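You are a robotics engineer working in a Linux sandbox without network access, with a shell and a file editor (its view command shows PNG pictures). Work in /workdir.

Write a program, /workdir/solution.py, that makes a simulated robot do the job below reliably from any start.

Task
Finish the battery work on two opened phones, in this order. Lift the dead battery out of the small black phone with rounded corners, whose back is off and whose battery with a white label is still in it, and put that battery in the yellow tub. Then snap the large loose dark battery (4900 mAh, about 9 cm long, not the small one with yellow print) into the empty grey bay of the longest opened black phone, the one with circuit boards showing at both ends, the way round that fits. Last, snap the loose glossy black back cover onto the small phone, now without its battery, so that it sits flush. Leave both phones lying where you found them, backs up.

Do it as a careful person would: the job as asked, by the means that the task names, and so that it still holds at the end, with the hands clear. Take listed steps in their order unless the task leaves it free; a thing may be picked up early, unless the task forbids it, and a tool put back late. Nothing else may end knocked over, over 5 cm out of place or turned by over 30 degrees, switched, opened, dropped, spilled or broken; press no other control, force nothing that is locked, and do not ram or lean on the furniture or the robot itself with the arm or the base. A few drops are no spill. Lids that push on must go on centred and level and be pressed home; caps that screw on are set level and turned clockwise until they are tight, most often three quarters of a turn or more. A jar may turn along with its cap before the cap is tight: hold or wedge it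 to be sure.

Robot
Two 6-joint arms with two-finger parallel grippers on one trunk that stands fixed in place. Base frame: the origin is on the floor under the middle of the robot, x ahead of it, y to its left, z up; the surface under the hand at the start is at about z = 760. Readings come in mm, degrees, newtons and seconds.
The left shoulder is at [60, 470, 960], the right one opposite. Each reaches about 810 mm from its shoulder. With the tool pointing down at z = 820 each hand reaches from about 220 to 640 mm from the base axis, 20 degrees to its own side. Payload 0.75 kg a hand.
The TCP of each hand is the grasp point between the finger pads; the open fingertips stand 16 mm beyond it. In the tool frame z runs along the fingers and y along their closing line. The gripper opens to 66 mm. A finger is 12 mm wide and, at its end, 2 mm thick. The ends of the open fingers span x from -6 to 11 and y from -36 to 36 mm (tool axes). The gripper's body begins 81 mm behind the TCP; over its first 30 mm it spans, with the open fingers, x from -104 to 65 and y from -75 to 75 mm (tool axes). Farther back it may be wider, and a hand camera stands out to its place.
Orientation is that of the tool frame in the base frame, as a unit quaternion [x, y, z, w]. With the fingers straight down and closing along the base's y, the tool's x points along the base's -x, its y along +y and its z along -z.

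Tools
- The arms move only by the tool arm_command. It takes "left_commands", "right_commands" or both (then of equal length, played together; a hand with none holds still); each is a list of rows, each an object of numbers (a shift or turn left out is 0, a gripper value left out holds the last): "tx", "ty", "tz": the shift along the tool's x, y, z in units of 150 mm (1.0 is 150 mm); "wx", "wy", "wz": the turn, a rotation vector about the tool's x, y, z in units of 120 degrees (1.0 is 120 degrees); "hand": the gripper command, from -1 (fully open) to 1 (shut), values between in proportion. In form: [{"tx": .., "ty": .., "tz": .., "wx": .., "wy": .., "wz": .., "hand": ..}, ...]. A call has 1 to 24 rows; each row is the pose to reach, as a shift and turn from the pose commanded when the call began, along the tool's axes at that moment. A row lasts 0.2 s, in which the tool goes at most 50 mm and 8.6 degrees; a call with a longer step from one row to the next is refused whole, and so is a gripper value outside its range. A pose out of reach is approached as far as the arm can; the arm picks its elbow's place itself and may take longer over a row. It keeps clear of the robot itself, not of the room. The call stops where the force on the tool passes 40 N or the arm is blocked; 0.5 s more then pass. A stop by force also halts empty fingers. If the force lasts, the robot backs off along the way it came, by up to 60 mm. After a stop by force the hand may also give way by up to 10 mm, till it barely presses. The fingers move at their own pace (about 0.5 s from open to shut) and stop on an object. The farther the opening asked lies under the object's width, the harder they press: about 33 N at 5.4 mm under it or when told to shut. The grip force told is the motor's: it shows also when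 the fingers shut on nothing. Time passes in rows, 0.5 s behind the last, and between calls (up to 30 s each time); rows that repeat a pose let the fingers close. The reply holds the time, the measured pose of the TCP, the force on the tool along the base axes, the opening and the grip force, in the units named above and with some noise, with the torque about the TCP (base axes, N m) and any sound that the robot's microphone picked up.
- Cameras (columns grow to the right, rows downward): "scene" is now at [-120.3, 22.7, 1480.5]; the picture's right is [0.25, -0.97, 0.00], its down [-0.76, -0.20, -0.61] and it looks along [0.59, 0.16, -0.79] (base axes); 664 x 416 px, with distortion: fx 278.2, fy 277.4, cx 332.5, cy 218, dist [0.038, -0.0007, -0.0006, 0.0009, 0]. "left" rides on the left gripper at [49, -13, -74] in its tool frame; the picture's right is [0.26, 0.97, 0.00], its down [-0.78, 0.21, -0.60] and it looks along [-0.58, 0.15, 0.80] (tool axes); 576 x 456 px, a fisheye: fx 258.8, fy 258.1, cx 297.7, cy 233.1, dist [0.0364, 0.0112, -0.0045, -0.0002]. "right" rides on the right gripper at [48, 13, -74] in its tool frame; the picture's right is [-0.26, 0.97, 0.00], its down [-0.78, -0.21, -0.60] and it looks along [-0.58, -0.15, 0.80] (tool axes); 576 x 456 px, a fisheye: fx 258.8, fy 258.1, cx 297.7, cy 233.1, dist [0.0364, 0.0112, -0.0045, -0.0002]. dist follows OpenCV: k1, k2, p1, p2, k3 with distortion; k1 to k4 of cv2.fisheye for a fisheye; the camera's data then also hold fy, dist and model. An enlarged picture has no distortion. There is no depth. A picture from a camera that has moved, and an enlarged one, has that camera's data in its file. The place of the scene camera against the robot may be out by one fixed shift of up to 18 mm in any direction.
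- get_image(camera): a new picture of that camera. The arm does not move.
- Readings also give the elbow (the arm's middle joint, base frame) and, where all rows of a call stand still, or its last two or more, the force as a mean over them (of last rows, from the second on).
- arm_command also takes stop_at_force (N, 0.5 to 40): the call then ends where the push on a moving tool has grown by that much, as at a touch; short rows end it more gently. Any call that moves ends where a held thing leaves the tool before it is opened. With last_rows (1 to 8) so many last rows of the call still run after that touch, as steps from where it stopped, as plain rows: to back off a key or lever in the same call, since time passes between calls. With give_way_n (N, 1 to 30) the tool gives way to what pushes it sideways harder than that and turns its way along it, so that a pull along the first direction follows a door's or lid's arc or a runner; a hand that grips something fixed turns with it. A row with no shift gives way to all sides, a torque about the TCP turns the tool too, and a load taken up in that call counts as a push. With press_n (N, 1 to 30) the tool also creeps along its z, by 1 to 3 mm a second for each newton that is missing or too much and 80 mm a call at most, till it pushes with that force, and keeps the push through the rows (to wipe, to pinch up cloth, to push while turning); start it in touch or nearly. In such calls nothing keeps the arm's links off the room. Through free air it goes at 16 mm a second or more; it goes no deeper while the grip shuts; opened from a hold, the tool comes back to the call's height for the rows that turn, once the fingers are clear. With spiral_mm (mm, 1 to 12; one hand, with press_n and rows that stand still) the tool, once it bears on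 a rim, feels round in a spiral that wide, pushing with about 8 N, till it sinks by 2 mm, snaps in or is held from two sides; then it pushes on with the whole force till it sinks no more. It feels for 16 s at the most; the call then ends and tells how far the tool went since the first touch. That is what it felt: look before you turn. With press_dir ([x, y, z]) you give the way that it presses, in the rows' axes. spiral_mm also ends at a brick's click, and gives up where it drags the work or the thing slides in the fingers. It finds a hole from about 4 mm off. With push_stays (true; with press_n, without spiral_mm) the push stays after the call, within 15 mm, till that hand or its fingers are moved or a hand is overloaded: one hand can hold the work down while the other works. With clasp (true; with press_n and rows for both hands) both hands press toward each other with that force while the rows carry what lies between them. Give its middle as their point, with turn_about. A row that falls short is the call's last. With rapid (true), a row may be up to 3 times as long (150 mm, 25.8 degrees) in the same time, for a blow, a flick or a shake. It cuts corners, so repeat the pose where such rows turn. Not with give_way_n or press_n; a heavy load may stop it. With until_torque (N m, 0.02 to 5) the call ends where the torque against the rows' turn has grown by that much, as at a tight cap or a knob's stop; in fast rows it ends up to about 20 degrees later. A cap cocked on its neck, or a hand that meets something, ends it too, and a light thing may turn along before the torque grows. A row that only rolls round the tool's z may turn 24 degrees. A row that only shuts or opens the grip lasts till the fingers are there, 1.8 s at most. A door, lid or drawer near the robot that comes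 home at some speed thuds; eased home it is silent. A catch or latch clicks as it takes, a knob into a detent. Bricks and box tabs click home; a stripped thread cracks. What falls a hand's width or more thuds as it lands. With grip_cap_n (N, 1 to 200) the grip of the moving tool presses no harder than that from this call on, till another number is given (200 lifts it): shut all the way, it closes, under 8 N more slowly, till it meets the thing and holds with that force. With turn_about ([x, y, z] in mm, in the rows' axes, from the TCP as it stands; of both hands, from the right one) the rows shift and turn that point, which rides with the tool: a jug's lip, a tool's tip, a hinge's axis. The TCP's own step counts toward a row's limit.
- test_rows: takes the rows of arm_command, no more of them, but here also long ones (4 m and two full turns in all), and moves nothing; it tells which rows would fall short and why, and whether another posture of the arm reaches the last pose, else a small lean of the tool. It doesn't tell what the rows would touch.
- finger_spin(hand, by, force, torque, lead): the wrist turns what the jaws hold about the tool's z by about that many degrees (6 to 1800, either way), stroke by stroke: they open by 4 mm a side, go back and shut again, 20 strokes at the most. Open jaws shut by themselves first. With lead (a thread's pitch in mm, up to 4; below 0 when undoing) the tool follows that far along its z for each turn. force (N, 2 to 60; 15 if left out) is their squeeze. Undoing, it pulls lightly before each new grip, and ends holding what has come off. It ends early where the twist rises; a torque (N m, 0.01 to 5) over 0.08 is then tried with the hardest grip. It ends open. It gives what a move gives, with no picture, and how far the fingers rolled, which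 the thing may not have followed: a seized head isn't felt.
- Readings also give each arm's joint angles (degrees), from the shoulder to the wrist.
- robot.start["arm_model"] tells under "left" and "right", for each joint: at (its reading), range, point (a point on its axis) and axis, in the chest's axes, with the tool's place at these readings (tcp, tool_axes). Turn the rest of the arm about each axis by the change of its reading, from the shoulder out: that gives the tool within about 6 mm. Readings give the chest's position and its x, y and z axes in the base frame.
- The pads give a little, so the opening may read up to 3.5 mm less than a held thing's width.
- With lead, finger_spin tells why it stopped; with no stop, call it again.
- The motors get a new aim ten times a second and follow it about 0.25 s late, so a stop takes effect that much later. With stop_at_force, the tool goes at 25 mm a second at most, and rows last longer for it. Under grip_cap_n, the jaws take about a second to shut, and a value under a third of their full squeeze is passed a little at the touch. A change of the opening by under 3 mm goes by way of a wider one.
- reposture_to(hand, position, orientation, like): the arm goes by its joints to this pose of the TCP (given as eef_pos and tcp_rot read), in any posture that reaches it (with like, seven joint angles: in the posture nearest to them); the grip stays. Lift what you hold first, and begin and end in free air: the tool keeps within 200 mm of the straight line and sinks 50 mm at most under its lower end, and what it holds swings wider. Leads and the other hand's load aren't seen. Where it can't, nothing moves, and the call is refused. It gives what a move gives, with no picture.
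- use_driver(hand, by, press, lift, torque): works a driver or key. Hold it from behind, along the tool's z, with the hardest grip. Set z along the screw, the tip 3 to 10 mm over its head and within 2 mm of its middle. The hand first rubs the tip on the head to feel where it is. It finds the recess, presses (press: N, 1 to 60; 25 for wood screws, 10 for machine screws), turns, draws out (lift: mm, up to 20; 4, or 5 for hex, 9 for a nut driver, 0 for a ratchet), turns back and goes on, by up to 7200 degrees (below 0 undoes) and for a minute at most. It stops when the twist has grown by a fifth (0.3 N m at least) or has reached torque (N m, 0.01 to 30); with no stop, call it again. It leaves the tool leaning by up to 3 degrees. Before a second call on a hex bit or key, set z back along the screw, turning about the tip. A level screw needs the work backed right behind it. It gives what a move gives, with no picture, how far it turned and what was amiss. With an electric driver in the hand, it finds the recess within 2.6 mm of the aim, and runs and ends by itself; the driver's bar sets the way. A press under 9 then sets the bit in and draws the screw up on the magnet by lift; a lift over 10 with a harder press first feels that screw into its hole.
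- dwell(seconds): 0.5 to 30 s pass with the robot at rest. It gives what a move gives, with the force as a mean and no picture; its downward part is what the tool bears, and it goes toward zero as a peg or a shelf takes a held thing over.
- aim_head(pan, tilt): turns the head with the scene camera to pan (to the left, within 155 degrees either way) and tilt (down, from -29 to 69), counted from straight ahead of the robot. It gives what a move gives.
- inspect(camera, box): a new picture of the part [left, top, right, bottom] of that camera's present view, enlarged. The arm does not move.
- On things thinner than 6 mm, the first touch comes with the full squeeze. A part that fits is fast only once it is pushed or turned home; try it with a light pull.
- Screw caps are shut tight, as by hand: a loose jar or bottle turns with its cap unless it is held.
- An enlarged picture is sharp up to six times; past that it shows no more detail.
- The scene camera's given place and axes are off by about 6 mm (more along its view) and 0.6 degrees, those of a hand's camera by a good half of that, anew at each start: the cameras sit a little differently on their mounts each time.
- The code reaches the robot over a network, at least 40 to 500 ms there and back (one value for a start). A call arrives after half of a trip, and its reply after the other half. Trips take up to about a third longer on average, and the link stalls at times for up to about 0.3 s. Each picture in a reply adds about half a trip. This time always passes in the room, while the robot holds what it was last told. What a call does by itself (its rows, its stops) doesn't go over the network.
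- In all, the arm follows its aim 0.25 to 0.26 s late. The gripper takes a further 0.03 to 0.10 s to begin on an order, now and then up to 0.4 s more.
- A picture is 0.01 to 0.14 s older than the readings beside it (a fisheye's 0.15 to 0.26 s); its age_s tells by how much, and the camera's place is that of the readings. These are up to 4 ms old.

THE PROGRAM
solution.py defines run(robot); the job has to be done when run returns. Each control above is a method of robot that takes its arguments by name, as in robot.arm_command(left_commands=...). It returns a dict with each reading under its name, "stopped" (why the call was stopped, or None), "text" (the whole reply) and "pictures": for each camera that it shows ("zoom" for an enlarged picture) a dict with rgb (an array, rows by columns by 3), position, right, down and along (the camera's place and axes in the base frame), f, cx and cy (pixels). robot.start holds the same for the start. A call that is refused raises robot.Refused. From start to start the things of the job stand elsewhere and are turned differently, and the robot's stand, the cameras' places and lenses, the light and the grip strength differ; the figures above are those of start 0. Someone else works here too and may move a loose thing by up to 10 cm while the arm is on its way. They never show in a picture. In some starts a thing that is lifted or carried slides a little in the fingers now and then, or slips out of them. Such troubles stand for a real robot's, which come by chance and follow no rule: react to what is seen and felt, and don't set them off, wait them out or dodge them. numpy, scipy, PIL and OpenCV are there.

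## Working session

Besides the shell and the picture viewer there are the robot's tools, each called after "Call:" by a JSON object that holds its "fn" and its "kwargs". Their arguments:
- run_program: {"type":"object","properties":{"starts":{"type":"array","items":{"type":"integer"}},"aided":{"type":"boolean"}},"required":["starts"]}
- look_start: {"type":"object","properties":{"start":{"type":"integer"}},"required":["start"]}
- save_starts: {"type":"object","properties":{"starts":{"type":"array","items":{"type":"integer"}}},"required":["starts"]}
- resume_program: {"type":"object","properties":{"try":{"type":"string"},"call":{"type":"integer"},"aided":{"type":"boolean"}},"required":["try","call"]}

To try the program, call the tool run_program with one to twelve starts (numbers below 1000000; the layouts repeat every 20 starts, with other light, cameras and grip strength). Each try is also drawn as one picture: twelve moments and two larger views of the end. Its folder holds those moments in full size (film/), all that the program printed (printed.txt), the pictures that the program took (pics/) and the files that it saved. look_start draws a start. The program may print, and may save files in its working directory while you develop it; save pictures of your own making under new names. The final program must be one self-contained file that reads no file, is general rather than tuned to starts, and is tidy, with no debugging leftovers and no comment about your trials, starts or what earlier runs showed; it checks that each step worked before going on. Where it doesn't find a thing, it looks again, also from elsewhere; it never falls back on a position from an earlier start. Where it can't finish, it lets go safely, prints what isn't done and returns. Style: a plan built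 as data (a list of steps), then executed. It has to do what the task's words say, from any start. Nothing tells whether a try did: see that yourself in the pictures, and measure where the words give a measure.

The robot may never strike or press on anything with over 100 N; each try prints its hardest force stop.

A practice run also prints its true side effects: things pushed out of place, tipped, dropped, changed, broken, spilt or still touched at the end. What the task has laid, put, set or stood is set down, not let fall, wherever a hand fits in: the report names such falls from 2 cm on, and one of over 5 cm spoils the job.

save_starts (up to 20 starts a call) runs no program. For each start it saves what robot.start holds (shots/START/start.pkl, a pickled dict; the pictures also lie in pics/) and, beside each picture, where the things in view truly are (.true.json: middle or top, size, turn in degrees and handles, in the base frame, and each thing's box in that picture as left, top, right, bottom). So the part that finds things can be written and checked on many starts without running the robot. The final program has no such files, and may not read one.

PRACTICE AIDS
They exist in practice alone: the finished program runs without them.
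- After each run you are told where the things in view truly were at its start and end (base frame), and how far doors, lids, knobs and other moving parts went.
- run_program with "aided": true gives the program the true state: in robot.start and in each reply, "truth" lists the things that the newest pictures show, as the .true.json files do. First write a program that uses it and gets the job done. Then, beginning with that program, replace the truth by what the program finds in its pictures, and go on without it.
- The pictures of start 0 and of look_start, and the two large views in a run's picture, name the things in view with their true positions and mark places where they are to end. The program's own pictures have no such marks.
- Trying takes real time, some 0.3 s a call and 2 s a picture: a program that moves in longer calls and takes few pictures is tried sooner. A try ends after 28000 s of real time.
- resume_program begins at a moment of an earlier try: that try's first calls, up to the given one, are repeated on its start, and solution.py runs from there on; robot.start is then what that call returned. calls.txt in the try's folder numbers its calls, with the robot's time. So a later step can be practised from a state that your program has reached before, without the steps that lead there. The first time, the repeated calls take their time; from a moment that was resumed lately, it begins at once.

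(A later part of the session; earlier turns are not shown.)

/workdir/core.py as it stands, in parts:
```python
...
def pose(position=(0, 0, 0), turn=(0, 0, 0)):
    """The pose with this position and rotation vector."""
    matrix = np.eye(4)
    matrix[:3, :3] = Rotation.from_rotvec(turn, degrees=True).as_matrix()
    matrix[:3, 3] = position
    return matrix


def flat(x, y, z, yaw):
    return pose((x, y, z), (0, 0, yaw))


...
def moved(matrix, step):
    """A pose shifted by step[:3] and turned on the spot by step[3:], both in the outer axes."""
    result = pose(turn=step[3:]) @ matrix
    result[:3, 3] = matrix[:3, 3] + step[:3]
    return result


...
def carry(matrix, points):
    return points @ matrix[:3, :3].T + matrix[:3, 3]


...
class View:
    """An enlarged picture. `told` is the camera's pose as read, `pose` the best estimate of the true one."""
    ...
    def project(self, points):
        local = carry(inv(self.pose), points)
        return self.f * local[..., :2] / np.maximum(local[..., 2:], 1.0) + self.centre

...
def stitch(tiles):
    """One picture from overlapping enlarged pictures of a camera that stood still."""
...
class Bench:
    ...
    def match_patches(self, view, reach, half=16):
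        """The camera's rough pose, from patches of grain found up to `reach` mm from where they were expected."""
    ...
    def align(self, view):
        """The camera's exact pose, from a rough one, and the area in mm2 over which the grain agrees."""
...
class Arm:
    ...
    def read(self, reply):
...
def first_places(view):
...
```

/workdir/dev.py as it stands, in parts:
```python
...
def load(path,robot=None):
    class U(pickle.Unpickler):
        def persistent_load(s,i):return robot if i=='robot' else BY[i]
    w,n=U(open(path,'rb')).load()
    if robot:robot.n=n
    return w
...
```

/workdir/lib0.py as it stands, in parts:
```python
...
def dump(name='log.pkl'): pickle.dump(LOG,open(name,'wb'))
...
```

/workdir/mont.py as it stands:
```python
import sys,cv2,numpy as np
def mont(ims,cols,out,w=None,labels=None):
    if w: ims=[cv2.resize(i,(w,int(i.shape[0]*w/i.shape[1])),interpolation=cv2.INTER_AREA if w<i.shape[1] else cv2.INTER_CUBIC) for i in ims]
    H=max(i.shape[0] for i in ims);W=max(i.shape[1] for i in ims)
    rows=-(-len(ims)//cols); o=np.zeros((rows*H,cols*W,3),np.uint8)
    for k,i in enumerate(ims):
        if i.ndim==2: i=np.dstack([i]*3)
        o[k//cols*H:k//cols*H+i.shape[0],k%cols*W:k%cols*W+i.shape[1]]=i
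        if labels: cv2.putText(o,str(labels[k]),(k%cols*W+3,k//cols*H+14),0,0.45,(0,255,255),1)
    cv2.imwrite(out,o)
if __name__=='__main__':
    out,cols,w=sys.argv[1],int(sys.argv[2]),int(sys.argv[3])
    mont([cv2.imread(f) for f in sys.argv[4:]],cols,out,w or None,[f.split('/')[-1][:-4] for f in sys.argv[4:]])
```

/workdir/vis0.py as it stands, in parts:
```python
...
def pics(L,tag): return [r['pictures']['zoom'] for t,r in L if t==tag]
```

Call:
{"fn": "resume_program", "kwargs": {"try": "024_start9", "call": 73, "aided": true}}

```text
start 9: the program ran to its end; ended at 186 s after 44 calls; force stops 0; side effects: black phone is still touched; black phone/cap is still touched; picture: runs/025_start9/film.png
truly, at the start (base frame, mm): black smartphone middle [460.0, 100.0, 762.0], turned -90.0 degrees; old phone battery middle [448.0, 100.0, 766.0], turned -90.0 degrees; yellow dead cell tub middle [420.0, -40.0, 790.0], turned -90.0 degrees; opened smartphone middle [430.0, -311.0, 764.0], turned -163.0 degrees; black back cover middle [320.0, 120.0, 763.0], turned 0.0 degrees; large phone battery middle [310.0, -200.0, 762.0], turned 0.0 degrees; steel screw tray middle [575.0, 170.0, 766.0], turned -86.0 degrees; white phone frame middle [627.0, -270.0, 764.0], turned -63.0 degrees; red socket switch middle [600.0, 353.0, 798.0], turned to -12.0 degrees (shut -12.0, open 12.0)
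truly, at the end (base frame, mm): black smartphone middle [459.0, 102.0, 762.0], turned -91.0 degrees; old phone battery middle [432.0, -71.0, 764.0], turned -97.0 degrees; yellow dead cell tub middle [432.0, -67.0, 790.0], turned -100.0 degrees; opened smartphone middle [430.0, -311.0, 764.0], turned -163.0 degrees; black back cover middle [461.0, 99.0, 767.0], turned -91.0 degrees; steel screw tray middle [575.0, 170.0, 766.0], turned -86.0 degrees; white tablet middle [689.0, -75.0, 773.0], turned -95.0 degrees; black tablet middle [702.0, -85.0, 764.0], turned -93.0 degrees; large phone battery middle [310.0, -200.0, 762.0], turned 0.0 degrees; purple wire middle [824.0, 106.0, 762.0]; stripped donor phone middle [800.0, 250.0, 763.0], turned -15.0 degrees; white phone frame middle [627.0, -270.0, 764.0], turned -63.0 degrees; main circuit board middle [640.0, -419.0, 761.0], turned -91.0 degrees
truly, parts that move: red socket switch turns from -12 (shut) to 12 (open) degrees: -12 at the start, -12 to -12 on the way, -12 at the end
```

```bash
cd /workdir && grep -E "OFF|TRUE|SOUND|STOP" runs/025_start9/out.txt | cut -c1-200; echo "(0,1,0)" > cases.txt
```

```text
OFF 6 [ 5.63  0.48  3.89 -0.43 -0.32 -0.17] [ 10.1 -10.3  14.5]
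   TRUE back cover {'centre': [461.0, 94.0, 767.0], 'yaw': -91.0, 'tilt': 1, 'foot_top_z': [764.0, 770.0]}
   TRUE small phone {'centre': [461.0, 100.0, 762.0], 'yaw': -91.0, 'tilt': 0, 'foot_top_z': [760.0, 764.0]}
OFF 5 [ 4.82 -0.01  4.1  -0.48 -0.19 -0.1 ] [-8.3  9.8  9.9]
   TRUE back cover {'centre': [460.0, 95.0, 767.0], 'yaw': -91.0, 'tilt': 1, 'foot_top_z': [764.0, 771.0]}
   TRUE small phone {'centre': [461.0, 100.0, 762.0], 'yaw': -91.0, 'tilt': 0, 'foot_top_z': [760.0, 764.0]}
OFF 4 [ 3.05 -0.99  3.69  0.04  0.47  0.06] [-0.1  0.  11.4]
   TRUE back cover {'centre': [459.0, 96.0, 767.0], 'yaw': -91.0, 'tilt': 1, 'foot_top_z': [763.0, 771.0]}
   TRUE small phone {'centre': [461.0, 101.0, 762.0], 'yaw': -91.0, 'tilt': 0, 'foot_top_z': [760.0, 764.0]}
OFF 3 [ 3.09  0.5   3.95 -0.48 -0.37 -0.09] [ 11.2 -12.1  13.9]
   TRUE back cover {'centre': [461.0, 96.0, 767.0], 'yaw': -91.0, 'tilt': 1, 'foot_top_z': [764.0, 770.0]}
   TRUE small phone {'centre': [461.0, 101.0, 762.0], 'yaw': -91.0, 'tilt': 0, 'foot_top_z': [760.0, 764.0]}
OFF 2 [ 1.65 -0.25  4.   -0.36 -0.3   0.24] [ 13.  -10.7  13.6]
   TRUE back cover {'centre': [460.0, 98.0, 767.0], 'yaw': -91.0, 'tilt': 1, 'foot_top_z': [764.0, 770.0]}
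   TRUE small phone {'centre': [460.0, 101.0, 762.0], 'yaw': -91.0, 'tilt': 0, 'foot_top_z': [760.0, 764.0]}
OFF 1 [ 1.86  0.6   4.03 -0.64 -0.56  0.11] [ 8.5 -8.8 14.8]
   TRUE back cover {'centre': [461.0, 98.0, 767.0], 'yaw': -91.0, 'tilt': 1, 'foot_top_z': [763.0, 771.0]}
   TRUE small phone {'centre': [460.0, 101.0, 762.0], 'yaw': -91.0, 'tilt': 0, 'foot_top_z': [760.0, 764.0]}
OFF 0 [ 0.08  0.11  4.37 -1.3   0.12 -0.17] [ 9.3 -7.5 12.1]
   TRUE back cover {'centre': [461.0, 99.0, 767.0], 'yaw': -91.0, 'tilt': 1, 'foot_top_z': [763.0, 771.0]}
   TRUE small phone {'centre': [459.0, 102.0, 762.0], 'yaw': -91.0, 'tilt': 0, 'foot_top_z': [760.0, 764.0]}
```

Call:
{"fn": "resume_program", "kwargs": {"try": "024_start9", "call": 73, "aided": true}}

```text
start 9: the program ran to its end; ended at 171 s after 34 calls; force stops 0; side effects: black phone is still touched; black phone/cap is still touched; picture: runs/026_start9/film.png
truly, at the start (base frame, mm): black smartphone middle [460.0, 100.0, 762.0], turned -90.0 degrees; old phone battery middle [448.0, 100.0, 766.0], turned -90.0 degrees; yellow dead cell tub middle [420.0, -40.0, 790.0], turned -90.0 degrees; opened smartphone middle [430.0, -311.0, 764.0], turned -163.0 degrees; black back cover middle [320.0, 120.0, 763.0], turned 0.0 degrees; large phone battery middle [310.0, -200.0, 762.0], turned 0.0 degrees; steel screw tray middle [575.0, 170.0, 766.0], turned -86.0 degrees; white phone frame middle [627.0, -270.0, 764.0], turned -63.0 degrees; red socket switch middle [600.0, 353.0, 798.0], turned to -12.0 degrees (shut -12.0, open 12.0)
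truly, at the end (base frame, mm): black smartphone middle [464.0, 99.0, 762.0], turned -91.0 degrees; old phone battery middle [432.0, -71.0, 764.0], turned -97.0 degrees; yellow dead cell tub middle [432.0, -67.0, 790.0], turned -100.0 degrees; opened smartphone middle [430.0, -311.0, 764.0], turned -163.0 degrees; black back cover middle [464.0, 99.0, 767.0], turned -91.0 degrees; steel screw tray middle [575.0, 170.0, 766.0], turned -86.0 degrees; white tablet middle [689.0, -75.0, 773.0], turned -95.0 degrees; black tablet middle [702.0, -85.0, 764.0], turned -93.0 degrees; large phone battery middle [310.0, -200.0, 762.0], turned 0.0 degrees; purple wire middle [824.0, 106.0, 762.0]; stripped donor phone middle [800.0, 250.0, 763.0], turned -15.0 degrees; white phone frame middle [627.0, -270.0, 764.0], turned -63.0 degrees; steel tweezers middle [892.0, 32.0, 763.0], turned -92.0 degrees; main circuit board middle [640.0, -419.0, 761.0], turned -91.0 degrees
truly, parts that move: red socket switch turns from -12 (shut) to 12 (open) degrees: -12 at the start, -12 to -12 on the way, -12 at the end
```

```bash
cd /workdir && grep -E "OFF|TRUE|SOUND|STOP" runs/026_start9/out.txt | cut -c1-200; echo "(0,0,1.5)" > cases.txt
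```

```text
OFF 6 [ 0.58  5.35  4.19  0.05 -0.54  0.23] [ 11.6 -11.6  14.6]
   TRUE back cover {'centre': [467.0, 99.0, 767.0], 'yaw': -91.0, 'tilt': 0, 'foot_top_z': [764.0, 770.0]}
   TRUE small phone {'centre': [461.0, 100.0, 762.0], 'yaw': -91.0, 'tilt': 0, 'foot_top_z': [760.0, 764.0]}
OFF 5 [ 0.46  5.31  4.13 -0.06 -0.61  0.14] [ 2.7 -1.9 12.9]
   TRUE back cover {'centre': [467.0, 99.0, 767.0], 'yaw': -91.0, 'tilt': 0, 'foot_top_z': [764.0, 770.0]}
   TRUE small phone {'centre': [462.0, 100.0, 762.0], 'yaw': -91.0, 'tilt': 0, 'foot_top_z': [760.0, 764.0]}
OFF 4 [ 0.29  3.67  4.21 -0.08 -0.37  0.24] [ 8.  -7.7 14.1]
   TRUE back cover {'centre': [465.0, 100.0, 767.0], 'yaw': -91.0, 'tilt': 0, 'foot_top_z': [764.0, 770.0]}
   TRUE small phone {'centre': [461.0, 100.0, 762.0], 'yaw': -91.0, 'tilt': 0, 'foot_top_z': [760.0, 764.0]}
OFF 3 [ 0.2   2.82  5.18 -0.04  0.16  0.09] [ 7.2 -6.8 11.2]
   TRUE back cover {'centre': [464.0, 100.0, 768.0], 'yaw': -91.0, 'tilt': 1, 'foot_top_z': [765.0, 771.0]}
   TRUE small phone {'centre': [462.0, 100.0, 762.0], 'yaw': -91.0, 'tilt': 0, 'foot_top_z': [760.0, 764.0]}
   SOUND 106 heard: snap 'snap'
OFF 2 [ 0.62  2.28  4.31  0.04 -0.49 -0.11] [ 12.9 -11.8  14.5]
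   TRUE back cover {'centre': [464.0, 99.0, 767.0], 'yaw': -91.0, 'tilt': 0, 'foot_top_z': [764.0, 770.0]}
   TRUE small phone {'centre': [464.0, 99.0, 762.0], 'yaw': -91.0, 'tilt': 0, 'foot_top_z': [760.0, 764.0]}
```

Call:
{"fn": "resume_program", "kwargs": {"try": "024_start9", "call": 73, "aided": true}}

```text
start 9: the program ran to its end; ended at 129 s after 7 calls; force stops 0; side effects: black phone is still touched; black phone/cap is still touched; picture: runs/027_start9/film.png
truly, at the start (base frame, mm): black smartphone middle [460.0, 100.0, 762.0], turned -90.0 degrees; old phone battery middle [448.0, 100.0, 766.0], turned -90.0 degrees; yellow dead cell tub middle [420.0, -40.0, 790.0], turned -90.0 degrees; opened smartphone middle [430.0, -311.0, 764.0], turned -163.0 degrees; black back cover middle [320.0, 120.0, 763.0], turned 0.0 degrees; large phone battery middle [310.0, -200.0, 762.0], turned 0.0 degrees; steel screw tray middle [575.0, 170.0, 766.0], turned -86.0 degrees; white phone frame middle [627.0, -270.0, 764.0], turned -63.0 degrees; red socket switch middle [600.0, 353.0, 798.0], turned to -12.0 degrees (shut -12.0, open 12.0)
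truly, at the end (base frame, mm): black smartphone middle [460.0, 100.0, 762.0], turned -91.0 degrees; old phone battery middle [432.0, -71.0, 764.0], turned -97.0 degrees; yellow dead cell tub middle [432.0, -67.0, 790.0], turned -100.0 degrees; opened smartphone middle [430.0, -311.0, 764.0], turned -163.0 degrees; black back cover middle [460.0, 100.0, 767.0], turned -82.0 degrees; steel screw tray middle [575.0, 170.0, 766.0], turned -86.0 degrees; white tablet middle [689.0, -75.0, 773.0], turned -95.0 degrees; black tablet middle [702.0, -85.0, 764.0], turned -93.0 degrees; large phone battery middle [310.0, -200.0, 762.0], turned 0.0 degrees; purple wire middle [824.0, 106.0, 762.0]; stripped donor phone middle [800.0, 250.0, 763.0], turned -15.0 degrees; white phone frame middle [627.0, -270.0, 764.0], turned -63.0 degrees; main circuit board middle [640.0, -419.0, 761.0], turned -91.0 degrees; steel tweezers middle [892.0, 32.0, 763.0], turned -92.0 degrees
truly, parts that move: red socket switch turns from -12 (shut) to 12 (open) degrees: -12 at the start, -12 to -12 on the way, -12 at the end
```

```bash
cd /workdir && grep -E "OFF|TRUE|SOUND|STOP" runs/027_start9/out.txt | cut -c1-200
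```

```text
   SOUND 79 heard: snap 'snap'
OFF 6 [-0.16 -1.19  5.06 -0.65 -1.03  9.09] [-6.9  5.4 10. ]
   TRUE back cover {'centre': [460.0, 100.0, 767.0], 'yaw': -82.0, 'tilt': 0, 'foot_top_z': [764.0, 771.0]}
   TRUE small phone {'centre': [460.0, 100.0, 762.0], 'yaw': -91.0, 'tilt': 0, 'foot_top_z': [760.0, 764.0]}
```

```bash
cd /workdir && cp -r src src_old && python3 - <<'E'
import pickle,numpy as np
s=pickle.load(open('shots/0/start.pkl','rb'))
m=s['arm_model']['left']
for k in m: print(k,m[k])
print([k for k in s])
import json,glob
f=sorted(glob.glob('runs/024_start9/pics/*.json'))[0];print(f,open(f).read())
E
ls runs/024_start9/pics | head -5; python3 -c "
import cv2,glob
print(cv2.imread(sorted(glob.glob('/workdir/runs/024_start9/pics/*.png'))[0]).shape)"; grep -h -B3 -A6 "STOP" runs/01[2-9]_start5/out.txt | cut -c1-260 | head -50
```

```text
at [49.74, 4.31, 0.0, 81.55, 0.02, 94.74, 49.62]
range [[-175.0, 175.0], [-104.0, 70.0], [0.0, 0.0], [2.0, 178.0], [-175.0, 175.0], [-105.0, 126.0], [-175.0, 175.0]]
point [[60.0, 470.0, -48.0], [60.0, 470.0, 0.0], [60.0, 470.0, 0.0], [112.9, 407.5, 294.7], [241.8, 255.3, 309.1], [306.3, 179.1, 316.4], [305.6, 179.9, 211.6]]
axis [[0.0, 0.0, -1.0], [0.7631, 0.6462, 0.0], [0.0, 0.0, 0.0], [0.7631, 0.6462, 0.0], [-0.6445, 0.7612, -0.0723], [0.7632, 0.6462, -0.0004], [0.007, -0.0077, 0.9999]]
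slides [False, False, False, False, False, False, False]
tcp [305.0, 180.7, 116.6]
tool_axes [[-1.0, 0.0013, 0.0062], [0.0013, 1.0, 0.0076], [-0.0062, 0.0077, -1.0]]
['stopped', 'text', 'time_s', 'left_eef_pos', 'left_tcp_rot', 'left_contact_force', 'left_ft_torque', 'left_gripper_width', 'left_finger_force', 'left_joint angles', 'left_elbow', 'right_eef_pos', 'right_tcp_rot', 'right_contact_force', 'right_ft_torque', 'right_gripper_width', 'right_finger_force', 'right_joint angles', 'right_elbow', 'chest position', 'chest axes', 'head pan, tilt', 'pictures', 'arm_model']
runs/024_start9/pics/070_zoom.json {"position": [329.6, 70.7, 870.0], "right": [-0.9752, -0.2187, -0.0324], "down": [-0.1944, 0.7787, 0.5966], "along": [-0.1053, 0.5882, -0.8018], "f": 292.6, "cx": 270.0, "cy": 434.5, "age_s": 0.223}
070_zoom.json
070_zoom.png
073_zoom.json
073_zoom.png
074_zoom.json
(576, 576, 3)
```

```bash
cd /workdir && grep -l "left the tool" runs/*/*.txt | head; grep -h -B2 -A5 "left the tool" runs/*/*.txt | cut -c1-330 | head -30
```

```text
runs/020_start5/out.txt
runs/020_start5/printed.txt
runs/022_start5/out.txt
runs/022_start5/printed.txt
CASE 2,0,0
   STOP 28 stopped in row 8 (right hand): the held thing left the tool; the commanded pose is now the measured one | time_s: 43.6 / left_eef_pos: [326.0, 390.8, 1059.8] / left_tcp_rot: [-0.001, 0.983, -0.002, 0.181] / left_contact_force: [-0.8, 0.7, -1.9] / left_ft_torque: [-0.11, -0.17, -0.02] / left_gripper_width: 40.0 / left_
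--
  File "/workdir/core.py", line 522, in send
    raise Trouble(f"the {self.side} hand was stopped: {reply['stopped']}")
core.Trouble: the right hand was stopped: stopped in row 8 (right hand): the held thing left the tool; the commanded pose is now the measured one
--
CASE 0,2,0
   STOP 28 stopped in row 11 (right hand): the held thing left the tool; the commanded pose is now the measured one | time_s: 44.2 / left_eef_pos: [326.0, 390.8, 1059.8] / left_tcp_rot: [-0.001, 0.983, -0.002, 0.181] / left_contact_force: [-0.8, 0.7, -1.8] / left_ft_torque: [-0.11, -0.17, -0.02] / left_gripper_width: 40.0 / left
--
  File "/workdir/core.py", line 522, in send
    raise Trouble(f"the {self.side} hand was stopped: {reply['stopped']}")
core.Trouble: the right hand was stopped: stopped in row 11 (right hand): the held thing left the tool; the commanded pose is now the measured one
```

```bash
cd /workdir && cat > t4.py <<'E'
from dev import *
import json,glob
def rect(view,at,z=6,s=8,w=70,l=135):
    y,x=np.mgrid[l/2:-l/2:-1/s,-w/2:w/2:1/s]
    P=carry(at,np.dstack([x,y,np.full(x.shape,z)]))
    u=view.project(P).astype(np.float32)
    return (255*(cv2.remap(view.rgb,u[...,0],u[...,1],cv2.INTER_CUBIC).clip(0,255)/255)**.7).astype(np.uint8)[:,:,::-1]
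def pic(f):
    d=json.load(open(f[:-4]+'.json'));d['rgb']=cv2.imread(f)[:,:,::-1];return d
if __name__=='__main__':
    out=[]
    for s in(0,5,7,9):
        d=pickle.load(open(f'runs/011_start{s}/pics.pkl','rb'))
        print(type(d),len(d),[type(x) for x in (d if not isinstance(d,dict) else d.keys())][:4], list(d)[:10] if isinstance(d,dict) else '')
        break
E
python3 t4.py; cat t1.py | head -30; ls runs/023_start9/pics | grep png | tr '\n' ' '
```

```text
<class 'tuple'> 2 [<class 'list'>, <class 'dict'>] 
from core import *
import pickle,time
from mont import mont
np.set_printoptions(precision=2,suppress=True,linewidth=200)
NAMES={SMALL_PHONE:'black smartphone',DEAD_BATTERY:'old phone battery',TUB:'yellow dead cell tub',LONG_PHONE:'opened smartphone',NEW_BATTERY:'large phone battery',COVER:'black back cover'}
def truth(r):
    out={}
    for th,n in NAMES.items():
        for t in r.get('truth',[]):
            if t['name']==n: out[th]=flat(*t['centre'][:2],760+4.2*(th is DEAD_BATTERY),t['yaw'])
    return out
if __name__=='__main__':
  for s in(7,0):
    L=pickle.load(open(f'runs/005_start{s}/log.pkl','rb'))
    T={}
    for t,r in L:
        if t in('start','tile'):T.update(truth(r))
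    v=View(stitch([r['pictures']['zoom'] for t,r in L if t=='tile']));pl={}
    for th in(LONG_PHONE,TUB,DEAD_BATTERY):
        t=time.time();at,sc=search(v,th.edges,(150,620,-520,380),760+4.2*(th is DEAD_BATTERY));print(th.name,at[:3,3],round(yaw_of(at),2),round(sc,2),round(time.time()-t,1));pl[th]=at
    p2=level_camera(v,pl);print(gap(v.pose,v.told),norm(p2[LONG_PHONE][:2,3]-p2[DEAD_BATTERY][:2,3])/norm(T[LONG_PHONE][:2,3]-T[DEAD_BATTERY][:2,3]))
    W=p2[TUB]@inv(T[TUB])
    for th in NAMES:
        at,sc=fit(v,th.edges,W@T[th]);a2,s2=search(v,th.edges,(150,620,-520,380),760+4.2*(th is DEAD_BATTERY))
        print(th.name,at[:3,3],round(yaw_of(at),1),round(sc,2),a2[:3,3],round(yaw_of(a2),1),round(s2,2))
000_left.png 000_right.png 000_scene.png 004_zoom.png 007_zoom.png 010_scene.png 011_zoom.png 012_zoom.png 013_zoom.png 014_zoom.png 015_zoom.png 016_zoom.png 020_zoom.png 023_zoom.png 028_zoom.png 033_zoom.png 037_zoom.png 038_zoom.png 042_zoom.png 044_zoom.png 048_zoom.png 052_zoom.png 054_zoom.png 066_zoom.png 069_zoom.png 073_zoom.png 077_zoom.png 090_zoom.png 093_zoom.png 103_zoom.png 
```

```bash
cd /workdir && python3 - <<'E'
from t4 import *
d=pickle.load(open('runs/011_start0/pics.pkl','rb'))
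print([(type(x),len(x)) for x in d[0]][:3],[x[:2] if isinstance(x,tuple) else 0 for x in d[0]],list(d[1])[:3])
out=[]
for s in(0,5,7,9):
    d=pickle.load(open(f'runs/011_start{s}/pics.pkl','rb'))
    v=View(stitch([x[2] for x in d[0] if x[1]=='scene'][:6]));pl=first_places(v)
    pickle.dump((v,{t.name:a for t,a in pl.items()}),open(f'v/pan{s}.pkl','wb'))
    if s in(0,7):out.append(rect(v,pl[COVER]))
w=load('runs/024_start9/c.pkl');arm=w.arms['left']
def tip(a):return moved(flat(*a[:3],a[5]),np.r_[0,0,0,a[3],a[4],0])
for f,t,c in(('023_start9/pics/048_zoom.png',[325.51,115.44,877.9,-1.03,-1.,91.23],flat(324.9,119.3,760,.7)),('023_start9/pics/052_zoom.png',[321.23,122.96,777.17,1.12,0.59,91.14],flat(324.9,119.3,760,.7)),('023_start9/pics/054_zoom.png',[321.23,122.96,777.17,1.12,0.59,91.14],flat(324.9,119.3,760,.7)),('023_start9/pics/066_zoom.png',[325.54,119.22,760.8,-.21,-.21,90.45],flat(324.9,119.3,760,.7))):
    v=View(pic('runs/'+f));print(f,six(v.told@inv(arm.mount)))
    v.pose=v.told;v.pose=w.bench.match_patches(v,40);v.pose=w.bench.match_patches(v,8);v.pose,a=w.bench.align(v);print(six(v.pose@inv(arm.mount)),a)
    if '048' not in f:out.append(rect(v,c))
cv2.imwrite('v/a.png',cv2.resize(np.hstack(out),None,fx=.7,fy=.7,interpolation=cv2.INTER_AREA))
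E
```

```text
[(<class 'tuple'>, 3), (<class 'tuple'>, 3), (<class 'tuple'>, 3)] [(3, 'right'), (5, 'right'), (7, 'right'), (10, 'left'), (12, 'left'), (14, 'left'), (17, 'scene'), (18, 'scene'), (19, 'scene'), (20, 'scene'), (21, 'scene'), (22, 'scene')] ['black smartphone', 'old phone battery', 'yellow dead cell tub']
[('yellow tub', 0.83), ('dead battery', 0.94), ('long phone', 0.87), ('small phone', 0.73), ('large battery', 0.99)]
0.8819376419111921 [  0.     0.   -16.92  -0.43  -0.1    0.  ]
[('yellow tub', 0.7), ('dead battery', 0.96), ('long phone', 0.71), ('small phone', 0.91), ('large battery', 1.0)]
0.8512108116363821 [ 0.    0.    1.47 -0.05 -0.2  -0.  ]
[('yellow tub', 0.9), ('dead battery', 0.97), ('long phone', 0.83), ('small phone', 0.91), ('large battery', 1.0)]
0.8558581257740578 [ 0.    0.   -8.35  0.04  0.3   0.  ]
[('yellow tub', 0.7), ('dead battery', 0.96), ('long phone', 0.88), ('small phone', 0.92), ('large battery', 0.99)]
0.896472105364846 [  0.     0.   -17.19   0.44   0.18  -0.  ]
023_start9/pics/048_zoom.png [422.84 -47.75 849.6  -13.83 -12.2   -0.7 ]
[426.06 -47.76 852.3  -14.79 -10.42   1.26] 35994
023_start9/pics/052_zoom.png [319.49 117.12 874.84  -0.01  -2.44  88.78]
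[325.48 115.43 877.9   -1.03  -1.01  91.22] 50114
023_start9/pics/054_zoom.png [314.77 124.37 774.16   1.96  -0.82  88.31]
[321.22 122.96 777.19   1.13   0.57  91.14] 12507
023_start9/pics/066_zoom.png [318.66 120.46 757.66   0.58  -1.41  87.55]
[325.53 119.22 760.83  -0.2   -0.24  90.44] 10069
```

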